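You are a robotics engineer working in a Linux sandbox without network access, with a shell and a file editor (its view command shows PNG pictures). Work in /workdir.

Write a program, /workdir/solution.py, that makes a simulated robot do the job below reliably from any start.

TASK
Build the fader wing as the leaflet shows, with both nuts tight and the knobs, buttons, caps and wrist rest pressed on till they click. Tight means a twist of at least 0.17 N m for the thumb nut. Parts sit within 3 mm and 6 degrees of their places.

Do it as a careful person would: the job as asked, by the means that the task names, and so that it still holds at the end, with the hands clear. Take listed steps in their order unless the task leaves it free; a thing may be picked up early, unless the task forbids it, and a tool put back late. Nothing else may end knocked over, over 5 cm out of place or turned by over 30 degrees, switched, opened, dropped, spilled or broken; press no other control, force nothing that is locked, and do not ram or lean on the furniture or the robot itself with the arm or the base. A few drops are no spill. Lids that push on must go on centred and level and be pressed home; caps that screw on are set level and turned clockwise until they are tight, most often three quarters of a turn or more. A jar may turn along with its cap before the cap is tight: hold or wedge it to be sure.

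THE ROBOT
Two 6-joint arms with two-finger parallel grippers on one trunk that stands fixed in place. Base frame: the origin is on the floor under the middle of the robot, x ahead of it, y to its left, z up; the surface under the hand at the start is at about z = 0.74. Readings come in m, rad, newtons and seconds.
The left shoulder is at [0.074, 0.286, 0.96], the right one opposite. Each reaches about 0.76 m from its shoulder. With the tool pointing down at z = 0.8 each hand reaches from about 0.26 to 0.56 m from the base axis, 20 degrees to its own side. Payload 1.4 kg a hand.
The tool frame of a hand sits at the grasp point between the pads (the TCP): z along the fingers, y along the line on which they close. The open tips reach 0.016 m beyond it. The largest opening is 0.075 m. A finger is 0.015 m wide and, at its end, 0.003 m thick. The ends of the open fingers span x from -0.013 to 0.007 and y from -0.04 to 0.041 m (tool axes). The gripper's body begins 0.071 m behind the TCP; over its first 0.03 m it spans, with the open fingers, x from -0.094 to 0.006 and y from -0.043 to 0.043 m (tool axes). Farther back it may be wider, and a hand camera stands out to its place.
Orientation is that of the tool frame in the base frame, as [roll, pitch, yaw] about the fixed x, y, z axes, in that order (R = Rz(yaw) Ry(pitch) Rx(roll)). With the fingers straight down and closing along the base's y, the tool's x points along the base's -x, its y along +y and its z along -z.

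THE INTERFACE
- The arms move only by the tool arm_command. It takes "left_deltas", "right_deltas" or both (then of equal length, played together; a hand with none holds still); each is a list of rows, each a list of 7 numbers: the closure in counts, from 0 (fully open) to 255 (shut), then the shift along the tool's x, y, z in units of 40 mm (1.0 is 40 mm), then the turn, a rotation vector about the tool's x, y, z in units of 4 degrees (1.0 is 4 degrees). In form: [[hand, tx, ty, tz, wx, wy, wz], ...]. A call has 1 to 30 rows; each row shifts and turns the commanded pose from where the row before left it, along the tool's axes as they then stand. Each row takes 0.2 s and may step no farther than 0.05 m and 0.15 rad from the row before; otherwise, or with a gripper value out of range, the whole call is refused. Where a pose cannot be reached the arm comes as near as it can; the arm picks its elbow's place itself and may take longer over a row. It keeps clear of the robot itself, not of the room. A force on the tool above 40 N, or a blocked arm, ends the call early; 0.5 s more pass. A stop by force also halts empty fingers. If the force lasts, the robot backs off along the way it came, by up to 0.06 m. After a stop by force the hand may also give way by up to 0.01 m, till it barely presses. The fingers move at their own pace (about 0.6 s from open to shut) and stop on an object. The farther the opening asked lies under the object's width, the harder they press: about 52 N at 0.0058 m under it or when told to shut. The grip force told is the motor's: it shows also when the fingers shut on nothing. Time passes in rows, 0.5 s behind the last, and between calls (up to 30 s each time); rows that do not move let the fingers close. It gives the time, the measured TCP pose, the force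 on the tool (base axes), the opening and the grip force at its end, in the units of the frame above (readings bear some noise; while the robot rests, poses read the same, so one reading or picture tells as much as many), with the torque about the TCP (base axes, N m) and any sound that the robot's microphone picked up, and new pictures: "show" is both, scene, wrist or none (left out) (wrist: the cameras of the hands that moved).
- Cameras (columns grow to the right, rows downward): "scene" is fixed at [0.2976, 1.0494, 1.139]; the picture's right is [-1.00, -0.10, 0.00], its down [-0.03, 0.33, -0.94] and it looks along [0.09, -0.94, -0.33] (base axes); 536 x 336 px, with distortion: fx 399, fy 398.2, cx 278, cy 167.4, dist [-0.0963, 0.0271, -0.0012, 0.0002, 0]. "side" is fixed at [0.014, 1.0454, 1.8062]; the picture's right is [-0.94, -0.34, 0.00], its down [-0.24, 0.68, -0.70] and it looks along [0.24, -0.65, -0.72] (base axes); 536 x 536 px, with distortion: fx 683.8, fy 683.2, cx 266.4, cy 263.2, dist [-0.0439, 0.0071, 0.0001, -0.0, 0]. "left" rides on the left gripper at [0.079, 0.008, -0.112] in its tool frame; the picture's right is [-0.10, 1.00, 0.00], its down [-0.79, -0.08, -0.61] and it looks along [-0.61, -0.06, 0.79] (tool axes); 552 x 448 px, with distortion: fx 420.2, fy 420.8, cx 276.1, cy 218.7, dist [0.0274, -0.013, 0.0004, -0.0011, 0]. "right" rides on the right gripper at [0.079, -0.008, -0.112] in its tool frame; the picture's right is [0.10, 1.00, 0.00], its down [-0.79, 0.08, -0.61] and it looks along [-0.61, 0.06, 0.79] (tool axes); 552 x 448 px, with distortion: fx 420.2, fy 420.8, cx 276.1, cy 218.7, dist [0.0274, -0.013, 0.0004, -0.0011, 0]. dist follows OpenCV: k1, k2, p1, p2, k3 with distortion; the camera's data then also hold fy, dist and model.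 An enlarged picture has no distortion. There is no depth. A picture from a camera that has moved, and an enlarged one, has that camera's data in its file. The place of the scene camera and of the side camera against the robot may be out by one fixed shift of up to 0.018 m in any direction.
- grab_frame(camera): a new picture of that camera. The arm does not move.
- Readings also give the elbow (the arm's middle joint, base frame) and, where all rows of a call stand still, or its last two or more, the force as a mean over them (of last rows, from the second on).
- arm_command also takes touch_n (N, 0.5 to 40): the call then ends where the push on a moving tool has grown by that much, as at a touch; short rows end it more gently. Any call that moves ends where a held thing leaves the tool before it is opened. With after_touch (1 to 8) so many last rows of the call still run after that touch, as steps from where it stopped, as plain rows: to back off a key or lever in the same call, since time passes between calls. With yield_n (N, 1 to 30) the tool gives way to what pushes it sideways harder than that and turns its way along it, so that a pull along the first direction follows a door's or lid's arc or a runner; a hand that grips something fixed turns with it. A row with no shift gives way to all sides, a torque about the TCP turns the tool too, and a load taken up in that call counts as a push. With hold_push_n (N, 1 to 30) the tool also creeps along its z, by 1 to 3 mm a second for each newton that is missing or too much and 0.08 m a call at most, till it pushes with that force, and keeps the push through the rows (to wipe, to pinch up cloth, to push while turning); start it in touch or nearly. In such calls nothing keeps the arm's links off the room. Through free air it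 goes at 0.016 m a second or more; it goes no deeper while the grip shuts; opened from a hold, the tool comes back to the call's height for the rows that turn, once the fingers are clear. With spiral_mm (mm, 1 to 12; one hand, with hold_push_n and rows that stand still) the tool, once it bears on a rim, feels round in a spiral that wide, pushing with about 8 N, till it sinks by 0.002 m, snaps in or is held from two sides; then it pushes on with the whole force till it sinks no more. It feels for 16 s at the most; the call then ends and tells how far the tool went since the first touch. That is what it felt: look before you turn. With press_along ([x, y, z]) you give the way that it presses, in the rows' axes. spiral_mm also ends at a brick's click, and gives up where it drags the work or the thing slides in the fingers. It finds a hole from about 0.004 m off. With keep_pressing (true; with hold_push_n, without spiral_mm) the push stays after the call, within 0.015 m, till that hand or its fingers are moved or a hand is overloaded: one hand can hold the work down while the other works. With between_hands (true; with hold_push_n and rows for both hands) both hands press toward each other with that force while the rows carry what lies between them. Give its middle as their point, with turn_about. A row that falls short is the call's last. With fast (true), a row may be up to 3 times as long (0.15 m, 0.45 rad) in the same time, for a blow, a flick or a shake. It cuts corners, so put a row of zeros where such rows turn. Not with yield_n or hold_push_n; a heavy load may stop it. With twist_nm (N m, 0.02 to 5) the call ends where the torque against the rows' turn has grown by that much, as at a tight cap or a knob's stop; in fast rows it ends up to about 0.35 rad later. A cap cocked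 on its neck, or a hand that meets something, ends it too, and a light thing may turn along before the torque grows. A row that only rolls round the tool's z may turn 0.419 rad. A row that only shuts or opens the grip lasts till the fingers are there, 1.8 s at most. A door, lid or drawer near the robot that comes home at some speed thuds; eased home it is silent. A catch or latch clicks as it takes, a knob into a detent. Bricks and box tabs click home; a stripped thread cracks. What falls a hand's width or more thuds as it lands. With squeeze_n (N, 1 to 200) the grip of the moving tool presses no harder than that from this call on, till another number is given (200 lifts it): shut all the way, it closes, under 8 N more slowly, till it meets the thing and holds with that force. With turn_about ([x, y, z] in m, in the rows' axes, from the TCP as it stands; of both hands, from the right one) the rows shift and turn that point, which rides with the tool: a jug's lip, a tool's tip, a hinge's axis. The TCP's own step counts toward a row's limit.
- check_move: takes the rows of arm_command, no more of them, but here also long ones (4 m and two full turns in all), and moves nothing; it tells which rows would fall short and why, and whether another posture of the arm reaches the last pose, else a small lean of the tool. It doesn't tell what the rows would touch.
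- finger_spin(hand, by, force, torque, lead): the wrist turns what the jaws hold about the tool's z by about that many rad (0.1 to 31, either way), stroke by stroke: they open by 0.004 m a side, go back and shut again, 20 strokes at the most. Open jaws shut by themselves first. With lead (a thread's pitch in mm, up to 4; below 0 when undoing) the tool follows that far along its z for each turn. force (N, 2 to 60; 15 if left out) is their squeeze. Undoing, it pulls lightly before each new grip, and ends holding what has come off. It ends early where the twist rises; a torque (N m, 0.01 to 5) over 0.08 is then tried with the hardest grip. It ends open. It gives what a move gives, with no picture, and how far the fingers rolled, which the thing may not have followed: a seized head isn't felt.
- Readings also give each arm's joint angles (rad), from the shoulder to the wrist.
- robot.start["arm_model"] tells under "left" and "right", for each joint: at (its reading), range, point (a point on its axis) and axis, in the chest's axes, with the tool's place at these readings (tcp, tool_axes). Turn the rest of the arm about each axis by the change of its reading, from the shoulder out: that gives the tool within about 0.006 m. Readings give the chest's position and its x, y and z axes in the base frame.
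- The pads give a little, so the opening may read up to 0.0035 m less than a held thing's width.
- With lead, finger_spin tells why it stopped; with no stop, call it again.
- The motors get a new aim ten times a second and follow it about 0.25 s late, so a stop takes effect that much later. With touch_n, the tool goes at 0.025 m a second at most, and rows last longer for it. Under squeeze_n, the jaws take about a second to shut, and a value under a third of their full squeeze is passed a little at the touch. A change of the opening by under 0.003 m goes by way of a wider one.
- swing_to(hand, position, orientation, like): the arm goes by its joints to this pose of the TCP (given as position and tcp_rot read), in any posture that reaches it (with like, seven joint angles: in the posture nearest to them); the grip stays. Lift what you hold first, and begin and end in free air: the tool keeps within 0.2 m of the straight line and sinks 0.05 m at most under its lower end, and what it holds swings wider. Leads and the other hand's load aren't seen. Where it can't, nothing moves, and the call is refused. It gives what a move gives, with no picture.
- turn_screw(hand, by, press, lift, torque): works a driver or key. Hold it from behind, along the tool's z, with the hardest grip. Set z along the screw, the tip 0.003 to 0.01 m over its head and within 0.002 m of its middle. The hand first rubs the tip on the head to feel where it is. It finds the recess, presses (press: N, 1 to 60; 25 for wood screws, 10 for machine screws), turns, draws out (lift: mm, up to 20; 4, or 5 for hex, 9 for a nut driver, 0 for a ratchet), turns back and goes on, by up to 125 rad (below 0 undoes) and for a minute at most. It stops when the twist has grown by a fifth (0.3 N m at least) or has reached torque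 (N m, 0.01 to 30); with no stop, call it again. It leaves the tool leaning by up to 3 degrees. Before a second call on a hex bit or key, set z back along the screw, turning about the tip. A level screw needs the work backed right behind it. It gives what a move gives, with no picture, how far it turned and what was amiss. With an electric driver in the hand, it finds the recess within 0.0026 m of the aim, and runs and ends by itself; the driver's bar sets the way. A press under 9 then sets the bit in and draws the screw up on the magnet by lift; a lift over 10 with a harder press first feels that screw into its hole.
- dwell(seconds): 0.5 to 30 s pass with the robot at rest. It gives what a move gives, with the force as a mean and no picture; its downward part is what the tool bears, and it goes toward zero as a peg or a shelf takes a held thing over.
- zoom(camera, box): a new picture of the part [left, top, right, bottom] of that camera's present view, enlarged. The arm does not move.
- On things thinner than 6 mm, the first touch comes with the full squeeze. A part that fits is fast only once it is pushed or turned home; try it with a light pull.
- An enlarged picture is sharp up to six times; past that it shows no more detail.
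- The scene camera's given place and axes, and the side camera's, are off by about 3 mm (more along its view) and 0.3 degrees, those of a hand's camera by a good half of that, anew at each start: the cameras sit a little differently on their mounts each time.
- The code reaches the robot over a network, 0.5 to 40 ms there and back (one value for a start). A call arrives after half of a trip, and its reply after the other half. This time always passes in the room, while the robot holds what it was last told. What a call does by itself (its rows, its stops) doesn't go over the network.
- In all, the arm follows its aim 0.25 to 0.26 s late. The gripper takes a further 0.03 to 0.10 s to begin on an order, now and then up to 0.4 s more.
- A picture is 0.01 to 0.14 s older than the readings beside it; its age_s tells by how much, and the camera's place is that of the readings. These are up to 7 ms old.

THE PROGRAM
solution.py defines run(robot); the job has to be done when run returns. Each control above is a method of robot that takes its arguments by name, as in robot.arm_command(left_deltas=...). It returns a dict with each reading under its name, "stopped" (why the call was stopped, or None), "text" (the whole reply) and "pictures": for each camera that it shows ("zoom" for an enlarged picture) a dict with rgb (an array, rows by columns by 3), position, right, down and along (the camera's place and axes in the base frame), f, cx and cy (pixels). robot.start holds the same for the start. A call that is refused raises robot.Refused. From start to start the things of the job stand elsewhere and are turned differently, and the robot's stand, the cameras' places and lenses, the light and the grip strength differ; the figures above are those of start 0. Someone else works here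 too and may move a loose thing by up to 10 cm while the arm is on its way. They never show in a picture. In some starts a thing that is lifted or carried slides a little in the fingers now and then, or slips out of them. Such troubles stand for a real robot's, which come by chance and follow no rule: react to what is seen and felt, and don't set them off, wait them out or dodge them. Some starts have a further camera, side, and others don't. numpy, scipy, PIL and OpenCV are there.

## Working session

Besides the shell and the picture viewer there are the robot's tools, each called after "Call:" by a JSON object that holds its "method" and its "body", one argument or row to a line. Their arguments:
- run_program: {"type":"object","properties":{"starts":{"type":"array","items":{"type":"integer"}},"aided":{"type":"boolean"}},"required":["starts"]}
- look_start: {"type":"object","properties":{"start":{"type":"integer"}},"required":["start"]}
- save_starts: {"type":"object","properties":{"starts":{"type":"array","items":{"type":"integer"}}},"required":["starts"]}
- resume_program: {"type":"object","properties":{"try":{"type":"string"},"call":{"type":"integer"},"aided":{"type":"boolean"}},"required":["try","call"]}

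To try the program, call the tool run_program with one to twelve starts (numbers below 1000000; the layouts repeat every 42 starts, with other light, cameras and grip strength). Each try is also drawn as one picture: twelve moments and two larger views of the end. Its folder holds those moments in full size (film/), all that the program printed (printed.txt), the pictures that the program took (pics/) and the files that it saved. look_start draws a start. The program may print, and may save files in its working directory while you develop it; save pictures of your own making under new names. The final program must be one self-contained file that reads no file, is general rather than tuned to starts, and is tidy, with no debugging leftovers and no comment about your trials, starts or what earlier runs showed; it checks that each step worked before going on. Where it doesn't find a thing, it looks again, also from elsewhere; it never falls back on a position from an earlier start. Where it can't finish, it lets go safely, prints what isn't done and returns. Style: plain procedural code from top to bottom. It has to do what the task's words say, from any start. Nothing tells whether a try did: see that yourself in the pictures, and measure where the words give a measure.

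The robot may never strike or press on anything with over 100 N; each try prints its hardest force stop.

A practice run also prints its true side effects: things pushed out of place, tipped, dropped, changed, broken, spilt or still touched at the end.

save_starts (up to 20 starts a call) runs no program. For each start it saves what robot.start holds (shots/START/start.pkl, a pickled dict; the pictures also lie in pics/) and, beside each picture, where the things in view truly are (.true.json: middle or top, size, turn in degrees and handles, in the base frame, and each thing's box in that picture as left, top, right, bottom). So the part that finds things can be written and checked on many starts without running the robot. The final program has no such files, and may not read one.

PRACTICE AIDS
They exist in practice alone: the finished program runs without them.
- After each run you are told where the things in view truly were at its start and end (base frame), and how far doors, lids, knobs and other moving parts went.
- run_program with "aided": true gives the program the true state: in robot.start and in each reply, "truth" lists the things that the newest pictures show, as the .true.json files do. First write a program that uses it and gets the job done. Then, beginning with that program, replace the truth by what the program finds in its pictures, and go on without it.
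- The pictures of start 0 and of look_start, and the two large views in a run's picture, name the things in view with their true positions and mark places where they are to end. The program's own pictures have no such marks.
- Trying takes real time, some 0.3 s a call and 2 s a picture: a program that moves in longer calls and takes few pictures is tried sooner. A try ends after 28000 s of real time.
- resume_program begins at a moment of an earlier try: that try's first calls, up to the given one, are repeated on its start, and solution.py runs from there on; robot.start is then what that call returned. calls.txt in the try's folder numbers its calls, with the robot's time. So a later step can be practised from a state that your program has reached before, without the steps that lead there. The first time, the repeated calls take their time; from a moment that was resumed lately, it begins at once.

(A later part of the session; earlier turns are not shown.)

```bash
cd /workdir && wc -l src/*.py && cat src/h_work.py
```

```text
   82 src/a_head.py
  138 src/b_shapes.py
  257 src/c_arm.py
  173 src/d_vision.py
  165 src/e_moves.py
  330 src/f_find.py
  149 src/g_grasp.py
  520 src/h_work.py
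 1814 total
# ---------------------------------------------------------------- taking and moving a part

CARRYING = BOARD + 0.105
LAID_ON = ("fader", "plate", "nut")     # the parts that don't click
HEEL_FIRST = pose(turn(-0.035 * Y), (0.0025, 0, 0.002))     # how a fader enters its pocket, from its seat
TRIES = 25                              # searches and moves for one part
NUT_TWIST = 0.33                        # N m, well over the 0.17 asked for, as the joints' friction blurs it


def sight_board(world, view):
    """Corrects the place of the board's edge, where a view shows it."""
    beside = {**view, "covered": view["covered"] | explained(world, view, False)}
    seen, score = track(beside, BOARD_EDGE, world["bench"], 0.005, (0.004, 0.004, 1e-4, 1e-4, 1e-4, 1e-4))
    note("  board", float(score), (seen[:3, 3] - world["bench"][:3, 3]) * 1000, level=2)
    if score > 0.6:
        world["bench"] = shifted(world["bench"], (seen[:3, 3] - world["bench"][:3, 3]) * [1, 1, 0])
        map_ground(world)


def follow(world, view, part, reach):
    """Fits a listed part again, near where it was. Gives its pose and a score."""
    shape, span = KINDS[part["kind"]]["shape"], KINDS[part["kind"]]["span"]
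    guesses = [turned(part["pose"], Z * step * 0.008 / span, middle_of(shape, part["pose"])) for step in range(-3, 4)]
    return max((refit(world, view, part["kind"], guess, 0.0015 + span / 80) for guess in slide(view, shape, guesses, reach)[:2]),
               key=lambda fit: fit[1])


def relocate(world, view, part, reach):
    """Fits a listed part again, as it lay or else in any other way. Gives its pose and a score."""
    kind = part["kind"]
    frame, score = follow(world, view, part, reach)
    if KINDS[kind]["span"] < 0.1 or kind == "wrist rest" or (kind == "fader" and score < 0.72):
        yaws = heading(frame[:3, 1]) + np.radians([90, -90]) if kind == "wrist rest" else None
        other = recognise(world, view, kind, carry(frame if score > 0.5 else part["pose"], landmark(kind)), yaws)
        frame, score = other if other[1] > score + 0.05 else (frame, score)
    note("locate", kind, float(score), np.r_[difference(part["pose"], frame)] * 1000, "tilt", int(np.degrees(np.arccos(np.clip(frame[2, 2], -1, 1)))))
    keep("fit", name=kind, pose=frame, view=view["n"], score=score)  #dev
    return frame, score


def locate_on_chassis(world, arm, part):
    """Looks at a part that lies loose on the chassis. Tells if it is there."""
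    place = inv(world["chassis"]) @ part["pose"]
    view = sight_chassis(world, arm, part["kind"], part["pose"]) or look(arm)
    part["pose"] = world["chassis"] @ place
    part["pose"], score = max((track(view, KINDS[part["kind"]]["shape"], guess, 0.002, (0.003,) * 3 + (0.1,) * 3, 800)
                               for guess in (part["pose"], relocate(world, view, part, 0.01)[0])), key=lambda fit: fit[1])
    note("on chassis", float(score), np.r_[difference(world["chassis"] @ place, part["pose"])] * 1000)
    keep("fit", name=part["kind"], pose=part["pose"], view=view["n"], score=score)  #dev
    return score > 0.55


def locate(world, arm, part):
    """Looks at a part from just above it and corrects the map around it and the hand's height. Tells if it is there."""
    shape, span = (KINDS[part["kind"]][key] for key in ("shape", "span"))
    if on_chassis(world, middle_of(shape, part["pose"])):
        return locate_on_chassis(world, arm, part)
    for reach in (0.013, 0.035):
        view = look(arm, middle_of(shape, part["pose"]), span + 2 * reach)
        sight_board(world, view)
        frame, score = relocate(world, view, part, reach)
        if score > max(0.74 - 0.06 * world["misses"], 0.52):
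            break
    else:
        world["misses"] += 1
        return False
    sag = -Z * np.clip(clearance(world["ground"], surface_points(shape, frame)), -0.004, 0.004)
    note("  sag", sag[2] * 1000)
    arm["base"], view["camera"], part["pose"] = (shifted(each, sag) for each in (arm["base"], view["camera"], frame))
    sight_board(world, view)
    for other in world["parts"]:
        shape = KINDS[other["kind"]]["shape"]
        near = norm((other["pose"] - part["pose"])[:3, 3]) < span + 0.05
        if other is not part and near and in_view(view, carry(other["pose"], shape["corners"])).mean() > 0.6:
            frame, score = follow(world, view, other, 0.006)
            frame = stand(world, view, shape, frame)
            if score > 0.75 and norm(middle_of(shape, frame) - middle_of(shape, other["pose"])) < 0.008:
                other["pose"] = frame
    return True


def approach(world, move):
    """Brings the open hand over the part and plans the move anew from what it sees there. Gives that move, or None."""
    arm, part = take_arm(world, move["arm"]["side"]), move["part"]
    for _ in range(4):
        planned = move["tool"]
        obstacles = obstacle_map(world)
        height = max(0.035, 0.008 - clearance(np.where(obstacles > CARRYING, TABLE, obstacles), hand_at(planned, 0.06)))
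        arm["closure"] = closure_for(0.06 if trunk_room(arm, planned, 0.06) > 0.01 else move["opening"])
        if not travel(arm, shifted(planned, height * way_up(planned)), CARRYING, obstacles):
            arm["shunned"] += [planned] * 4
            return None
        DEV["tag"] = "pre " + part["kind"]  #dev
        if not locate(world, arm, part):
            strike_off(world, part)
            return None
        move = plan_move(world, arm, part, move["make_goals"], move["skews"], planned)
        if move["cost"] == np.inf:
            return None
        if norm(difference(planned, move["tool"])[1]) < 0.4:
            return move
    return None


def grip(world, move):
    """Grips the part and lifts it. Gives the hold, with the part's pose in the tool's frame, or None."""
    arm, part = move["arm"], move["part"]
    shape, start, tool = KINDS[part["kind"]]["shape"], tool_pose(arm), move["tool"]
    set_opening(arm, move["opening"])
    path = [shifted(tool, way_up(tool) * height) for height in (0.03, 0.022, 0.016, 0.01, 0.005, 0.001)]
    if move["narrow"]:
        glide(arm, *path[:3])
        line_up(arm, pose(), path[2], (0.7 * MM, 2.5 * MM, 0.03))
    glide(arm, *path[3 * move["narrow"]:])
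    miss = line_up(arm, pose(), tool, (1.2 * MM, 1.2 * MM, 0.04))
    if miss < 0.004:
        set_opening(arm, 0)
    note("grip", miss * 1000, "opening", move["opening"] * 1000, "width", arm["width"] * 1000, move["grasp"]["width"] * 1000)
    if miss >= 0.004 or arm["width"] < min(move["grasp"]["width"], 0.013) - 0.003:
        set_opening(arm, move["opening"])
        glide(arm, path[0], start)
        arm["shunned"].append(tool)
        part["score"] -= 0.2
        return None
    held = inv(tool_pose(arm)) @ part["pose"]
    squaring = swing_between((held @ move["grasp"]["tool"])[:3, 1], Y)
    choices = [turned(held, squaring * share, PAD) for share in np.linspace(1, 0, 11 if norm(squaring) > 0.2 else 1)]
    held = min(choices, key=lambda choice: abs(np.ptp(carry(choice, shape["corners"])[:, 1]) - arm["width"] - MM))
    hold = {"kind": part["kind"], "width": arm["width"], "pose": shifted(held, -Y * carry(held @ move["grasp"]["tool"], PAD))}
    strike_off(world, part)
    set_load(arm, KINDS[part["kind"]].get("weight", 0))
    glide(arm, shifted(tool, Z * 0.025), step=0.005)
    if still_held(arm, hold) and height_over(arm, tool) > 0.01:
        return hold
    note("not lifted", arm["width"] * 1000, height_over(arm, tool) * 1000)
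    let_go(arm, 0.004)
    return None


def still_held(arm, hold):
    return arm["width"] > min(hold["width"], 0.013) - 0.004


def sight_held(arm, hold):
    """Corrects how the part sits in the fingers, where it may have slid or swung. Gives the view."""
    shape, span = KINDS[hold["kind"]]["shape"], KINDS[hold["kind"]]["span"]
    view = look(arm, (tool_pose(arm) @ hold["pose"])[:3, 3], span)
    believed, pad, closing = view["tool"] @ hold["pose"], carry(view["tool"], PAD), view["tool"][:3, 1]
    fits = []
    for along, down, swing in itertools.product(range(-6, 7, 2), (0, 3, 6), (0, 0.15, -0.15, 0.35, -0.35)):
        guess = shifted(turned(believed, closing * swing, pad), (along * unit(np.cross(closing, Z)) - down * Z) * MM)
        frame, score = track(view, shape, guess, 0.002, (0.002, 0.002, 0.0006, 0.03, 0.03, 0.03), 500)
        doubt = 10 * norm(carry(frame @ inv(believed), pad) - pad) + 0.7 * norm(difference(believed, frame)[1])
        fits.append((frame, score - doubt))
    frame, score = max(fits, key=lambda fit: fit[1])
    note("  held", float(score), np.r_[difference(hold["pose"], inv(view["tool"]) @ frame)] * 1000, "width", arm["width"] * 1000)
    keep("fit", name=hold["kind"], pose=frame, view=view["n"], score=score)  #dev
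    if score > 0.5:
        hold["pose"] = inv(view["tool"]) @ frame
    return view


def let_go(arm, gap):
    """Opens the fingers by a gap on each side and draws them off the part."""
    set_load(arm, 0)
    set_opening(arm, arm["width"] + 2 * gap + MM)
    tool = tool_pose(arm)
    glide(arm, shifted(tool, way_up(tool) * 0.02), shifted(tool, way_up(tool) * 0.02 + Z * 0.02))


def set_aside(world, move, hold):
    """Sets the held part down at a free place on the board, from which it is easier to take, or else where it was."""
    arm, shape, obstacles = move["arm"], KINDS[hold["kind"]]["shape"], obstacle_map(world)
    DEV["tag"] = "held " + hold["kind"]  #dev
    if still_held(arm, hold):
< truncated lines 210-252 >
...da fit: fit[1])
        note("  chassis", float(score), np.r_[difference(world["chassis"], seen)] * 1000)
        keep("fit", name="assembly", fitted=list(world["fitted"]), pose=seen, view=view["n"], score=score)  #dev
        if score > 0.55 and seen[2, 2] > 0.999 and abs(seen[2, 3] - BOARD) < 0.008:
            world["chassis"] = flat_on_board(seen)
            correction = world["chassis"] @ inv(seen)
            arm["base"], view["camera"] = correction @ arm["base"], correction @ view["camera"]
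            return view
    return None


def find_chassis_again(world):
    """Looks for the chassis from high above, in case it has been moved."""
    arm = take_arm(world, "left")
    travel(arm, overlook(arm, world["chassis"][:3, 3], [0.4, 0.33, 0.26]), 0.92)
    yaws = heading(world["chassis"][:3, 0]) / DEGREE + np.arange(-30, 31, 5)
    found, score = search_view(look(arm), world["assembly"], yaws)
    note("chassis again", float(score), np.r_[difference(world["chassis"], found)] * 1000)
    if score > 0.55 and norm(np.r_[difference(world["chassis"], found)] * [1, 1, 0, 0, 0, 0.1]) > 0.003:
        world["chassis"] = flat_on_board(found)
        map_ground(world)


def sight_stem(world, view, hold, seat):
    """The seat of a small part, corrected by where a view shows the stem that it goes onto."""
    stem, frame = STEMS.get(hold["kind"].split()[-1]), world["chassis"] @ pose(position=seat[:3, 3])
    if stem is None:
        return seat
    view["covered"] |= silhouette(view, KINDS[hold["kind"]]["shape"]["solids"], shifted(view["tool"] @ hold["pose"], -Z * MM))
    seen, score = track(view, stem, frame, 0.0012, (0.0005, 0.0005, 1e-5, 1e-4, 1e-4, 1e-4))
    note("  stem", float(score), (seen[:3, 3] - frame[:3, 3]) * 1000)
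    keep("fit", name="stem " + hold["kind"].split()[-1], pose=seen, view=view["n"], score=score)  #dev
    return pose(seat[:3, :3], carry(inv(world["chassis"]), seen[:3, 3])) if score > 0.6 else seat


def entry_height(kind):
    """How far the hand goes down with a part after it has met what guides it."""
    return (KINDS[kind]["mouth"] - KINDS[kind].get("short", 0)) * MM


def aim_at_seat(world, arm, hold, planned, aside):
    """Lines the held part up just over its seat and dips it. Gives the tool's pose for the seated part, or None."""
    kind = hold["kind"]
    mouth = entry_height(kind)
    tolerance = np.array([0.35 * MM, 1.5 * MM, 0.005 if KINDS[kind]["span"] > 0.1 else 0.01 * KINDS[kind]["turns"]])
    DEV["tag"] = "hover " + kind  #dev
    if not still_held(arm, hold) or not (kind == "plate" or sight_chassis(world, arm, kind, tool_pose(arm) @ hold["pose"])):
        return None
    seat = shifted(sight_stem(world, sight_held(arm, hold), hold, planned), aside)
    entry = shifted(seat @ HEEL_FIRST if kind == "fader" else seat, Z * mouth)

    def tool_for(place):
        return world["chassis"] @ place @ inv(hold["pose"])

    room = clearance(height_map(world), hand_at(tool_for(seat), arm["width"]))
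    if reach_margin(arm, tool_for(seat)) < 0 or room < -0.003 or norm(difference(tool_pose(arm), tool_for(seat))[1]) > 0.4:
        note("cannot seat", room * 1000, reach_margin(arm, tool_for(seat)))
        return None
    glide(arm, shifted(tool_for(entry), Z * max(0.012, 0.028 - mouth) + 0.002 * X * (kind == "fader")),
          shifted(tool_for(entry), Z * 0.005 + 0.002 * X), step=0.006)
    line_up(arm, hold["pose"], world["chassis"] @ entry, tolerance * [3, 1, 2], 0.004)
    DEV["tag"] = "near " + kind  #dev
    if kind != "plate":
        sight_chassis(world, arm, kind, tool_pose(arm) @ hold["pose"])
    if line_up(arm, hold["pose"], world["chassis"] @ entry, tolerance, 0.0037) > 0.006:
        note("not lined up")
        return None
    dip(arm, height_over(arm, tool_for(entry)) + 0.003)
    if kind == "fader":
        press(arm, tool_for(entry), 1.5, 1.8, 15)
        note("  heel in", np.r_[difference(tool_for(seat), tool_pose(arm))] * 1000)
        press(arm, tool_for(shifted(entry, -0.003 * X)), 1.5, 1.8, 10, pull=-3.5 * world["chassis"][:3, 0])
    return tool_for(seat)


def wiggle(arm, tool, height):
    """Sways the held part ever wider under a light push till it has sunk to a height over its seat. Tells if it has."""
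    for sway in (1.8, 2.5, 3.2):
        if "snap" not in arm["heard"]:
            press(arm, tool, 2, sway, 15)
        note("  wiggled", np.r_[difference(tool, tool_pose(arm))] * 1000, arm["heard"])
        if height_over(arm, tool) < height or "snap" in arm["heard"]:
            return True
    return False


def press_home(arm, tool):
    """Presses ever harder until there is a click."""
    for force in (6, 13, 20, 28):
        if "snap" not in arm["heard"]:
            press(arm, tool, force)
            note("  pressed", force, np.r_[difference(tool, tool_pose(arm))] * 1000, arm["heard"])


def insert(world, move, hold):
    """Carries the held part to its seat and works it in. Tells whether it went in."""
    arm, kind, planned = move["arm"], hold["kind"], inv(world["chassis"]) @ move["goal"]
    mouth = entry_height(kind)
    hover, entered = Z * max(mouth + 0.014, 0.032), mouth - 0.0032
    above_seat = shifted(move["goal"] @ inv(hold["pose"]), hover)
    if not any(still_held(arm, hold) and travel(arm, above_seat, CARRYING + 0.015, obstacle_map(world)) for _ in range(2)):
        return False
    arm["heard"] = ""
    for attempt, aside in enumerate((0, 0, 0.8, 0.8, 0.8)):
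        tool = aim_at_seat(world, arm, hold, planned, turn(Z * 2.1 * attempt) @ X * aside * MM)
        if tool is None:
            return False
        note("dipped", attempt, np.r_[difference(tool, tool_pose(arm))] * 1000)
        if not wiggle(arm, tool, entered) and (attempt or kind == "plate"):
            feel_round(arm)
            note("  felt", np.r_[difference(tool, tool_pose(arm))] * 1000, arm["heard"])
        if "snap" in arm["heard"]:
            return True
        if height_over(arm, tool) < entered:
            if height_over(arm, tool) > 0.003:
                glide(arm, tool, step=0.003)
            if kind in LAID_ON:
                wiggle(arm, tool, 0.0012)
            else:
                press_home(arm, tool)
            return True
        glide(arm, shifted(tool, Z * mouth), shifted(tool, hover))
    return False


def round_nut(arm, point, yaw):
    """The upright tool with a point between its pads, turned by yaw from the way in which the arm reaches there."""
    axes = leaning(arm, point, yaw / DEGREE, 0)
    return pose(axes, point - axes @ PAD)


def stroke(arm, point, last, **options):
    """Turns the hand about a point between its pads, as far as a yaw."""
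    first = heading(turn(-Z * heading(point - arm["foot"])) @ -tool_pose(arm)[:3, 0])
    yaws = [first, *np.linspace(first, last, int(abs(last - first) / 0.135) + 2)]
    drive(arm, [joints_for(arm, round_nut(arm, point, yaw)) for yaw in yaws], **options)
    note("  stroke", np.r_[difference(round_nut(arm, point, last), tool_pose(arm))] * 1000, arm["width"] * 1000, level=1 if last < 0 else 2)


def bears_twist(arm):
    """Twists the gripped nut with the wrist's motor, again while it gives. Tells whether it comes to bear that."""
    for _ in range(3):
        send(arm, [at_ease(arm) + [0, 0, 0, 0, 0, 0.063]] * 3)
        twist = (STIFFNESS * (arm["aim"] - arm["joints"] - 1.3 * arm["friction"]))[5]
        note("  twist", float(twist), arm["joints"][5], arm["reply"]["left_moment"][2], arm["width"] * 1000, arm["heard"])
        if not 0.19 < twist < NUT_TWIST:
            break
    return twist >= NUT_TWIST and arm["width"] > 0.017


def tighten(arm, seat):
    """Screws the held nut down its stud, stroke by stroke. Tells whether it got tight."""
    stroke(arm, seat + 0.0175 * Z, -1.85)
    for _ in range(24):
        set_opening(arm, 0.045)
        stroke(arm, seat + 0.0125 * Z, 1.85)
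        renew_aim(arm, arm["aim"])
        line_up(arm, pose(), round_nut(arm, seat + 0.0125 * Z, 1.85), (1.5 * MM, 2.5 * MM, 1))
        set_opening(arm, 0)
        if bears_twist(arm):
            return True
        stroke(arm, seat + 0.011 * Z, -1.85, squeeze_n=18, twist_nm=0.12)
    return False


def inspect(world, arm, kind, seat):
    """Looks at a part that was let go at its seat. Gives its pose from the seat, or None if it isn't there."""
    shape, place = KINDS[kind]["shape"], carry(world["chassis"], seat[:3, 3])
    lies = [pose(position=Z * height * MM) for height in np.arange(0, KINDS[kind]["mouth"] + 2, 3)]
    DEV["tag"] = "put " + kind  #dev
    set_opening(arm, 0.07)
    if kind == "fader":
        lies += [pose(turn(0.05 * end * Y), (-0.002 * end, 0, 0.00275)) for end in (1, -1)]
        travel(arm, viewpoint(arm, place + 0.01 * Z, pointing_down(-1.45, 0.1), 0.21), CARRYING - 0.01)
    elif KINDS[kind]["span"] > 0.2:
        travel(arm, shifted(tool_pose(arm), Z * 0.09), CARRYING)
    view = sight_chassis(world, arm, kind, world["chassis"] @ seat)
    if view is None:
        return None
    frame, score = max((track(view, shape, world["chassis"] @ seat @ lie, 0.002, (0.0004, 0.0004, 0.004, 0.02, 0.02, 0.03), 800)
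                        for lie in lies), key=lambda fit: fit[1])
    note("  inspect", float(score), np.r_[difference(world["chassis"] @ seat, frame)] * 1000)
    keep("fit", name=kind, pose=frame, view=view["n"], score=score, camera=view["camera"])  #dev
    return inv(world["chassis"] @ seat) @ frame if score > 0.45 else None


def press_from_above(world, arm, kind, seat, axes, height):
    """Presses on a part's top with shut fingers until it clicks."""
    top = KINDS[kind]["shape"]["corners"][:, 2].max()
    set_opening(arm, 0.004)
    for along in (0, 0.05, -0.05) if kind == "wrist rest" else (0,):
        if "snap" in arm["heard"]:
            break
        tool = pose(axes, carry(world["chassis"] @ seat, np.array([0, along, top + 0.005])) - axes @ PAD)
        glide(arm, shifted(tool, Z * 0.025), shifted(tool, Z * (height + 0.004)))
        line_up(arm, pose(), shifted(tool, Z * height), (1.5 * MM, 3 * MM, 0.1), 0.003)
        note("from above")
        press_home(arm, tool)
        glide(arm, shifted(tool, Z * 0.03))


def fit_held_part(world, move, hold):
    """Fits the held part and checks that it sits right. Tells whether it does."""
    arm, kind = move["arm"], hold["kind"]
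    seat = shifted(inv(world["chassis"]) @ move["goal"], -Z * KINDS[kind].get("short", 0) * MM)
    if not insert(world, move, hold):
        set_aside(world, move, hold)
        return False
    fast = tighten(arm, carry(world["chassis"], seat[:3, 3])) if kind == "nut" else kind in LAID_ON
    axes = tool_pose(arm)[:3, :3]
    let_go(arm, move["gap"])
    off = inspect(world, arm, kind, seat)
    if kind not in LAID_ON and "snap" not in arm["heard"] and off is not None and off[2, 2] > 0.98:
        press_from_above(world, arm, kind, seat, axes, max(off[2, 3], 0))
        off = inspect(world, arm, kind, seat)
    if (kind not in LAID_ON and "snap" in arm["heard"]) or (kind == "nut" and fast and off is None):
        fast, off = True, pose()
    if off is None:
        return False
    corners = KINDS[kind]["shape"]["corners"]
    note("  off", np.abs(carry(off, corners) - corners).max(0) * 1000, fast)
    if not fast or np.abs(carry(off, corners) - corners).max() > 0.0027:
        world["parts"].append({"kind": kind, "pose": world["chassis"] @ seat @ off, "score": 2})
        return False
    world["fitted"].append((kind, seat @ pose(turn(Z * heading(off[:3, 0])), off[:3, 3] * [1, 1, 0])))
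    world["assembly"] = assembly_shape(world)
    map_ground(world)
    return True


def fit_next_part(world):
    """Finds, takes and fits the part that the leaflet asks for next. Tells whether that worked."""
    kind = SEATS[len(world["fitted"])][0]
    last_seen, searches, world["misses"] = world["chassis"][:3, 3], 0, 0
    for _ in range(TRIES):
        if len(parts_of(world, kind)) < still_needed(world, kind) and (searches < 2 or not parts_of(world, kind)):
            DEV["tag"] = "again"  #dev
            survey(world, [kind], last_seen, searches % 2 == 1)
            searches += 1
            continue
        move = choose_move(world, kind)
        if move["cost"] == np.inf:
            note("no move")
            world["parts"] = [part for part in world["parts"] if part["kind"] != kind]
            continue
        note("MOVE", move["part"]["kind"], move["arm"]["side"], move["make_goals"].__name__, float(move["cost"]), move["part"]["pose"][:3, 3] * 1000, "z", move["tool"][:3, 2])
        last_seen = move["part"]["pose"][:3, 3]
        if kind == "plate" and move["make_goals"] is seat_goals:
            arm = take_arm(world, "left")
            travel(arm, shifted(move["goal"] @ move["grasp"]["tool"], Z * 0.03), CARRYING)
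            sight_chassis(world, arm, "nut", move["goal"])
        move = approach(world, move)
        hold = move and grip(world, move)
        if hold and move["make_goals"] is board_goals:
            set_aside(world, move, hold)
        elif hold and fit_held_part(world, move, hold):
            return True
        elif hold:
            find_chassis_again(world)
    return False


# ---------------------------------------------------------------- the job

def set_up(world):
    """Finds the chassis, learns both arms' errors from it and lists the parts. Tells whether the chassis is there."""
    chassis = find_chassis(take_arm(world, "left"))
    if chassis is None:
        return False
    world["chassis"] = world["bench"] = chassis = calibrate(world["left"], chassis, 0.05)
    calibrate(take_arm(world, "right"), chassis, 1e-4)
    map_ground(world)
    DEV["tag"] = "survey"  #dev
    for kinds, thorough in itertools.product((["plate"], KINDS), (False, True)):
        if not thorough or any(len(parts_of(world, kind)) < still_needed(world, kind) for kind in kinds):
            survey(world, kinds, carry(chassis, 0.3 * Y), thorough)
    return True


def put_down(arm):
    """Lowers what the hand may still hold until it touches, and lets go of it."""
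    if arm["closure"] == 255:
        tool = tool_pose(arm)
        path = straight(tool, shifted(tool, Z * (BOARD + 0.02 - tool[2, 3])), 0.005)
        drive(arm, [joints_for(arm, lower) for lower in path], touch_n=10)
        let_go(arm, 0.004)


def run(robot):
    arms = {side: new_arm(robot, side) for side in ("left", "right")}
    world = {**arms, "parts": [], "fitted": [], "assembly": CHASSIS}
    try:
        going_well = set_up(world)
        while going_well and len(world["fitted"]) < len(SEATS):
            going_well = fit_next_part(world)
    except robot.Refused as refusal:
        print("The robot refused a move:", refusal)
    for arm in arms.values():
        with contextlib.suppress(robot.Refused):
            put_down(arm)
            park(arm)
    left_over = [kind for kind, _ in SEATS[len(world["fitted"]):]]
    print("Not fitted: " + ", ".join(left_over) if left_over else "The fader wing is built.")
```

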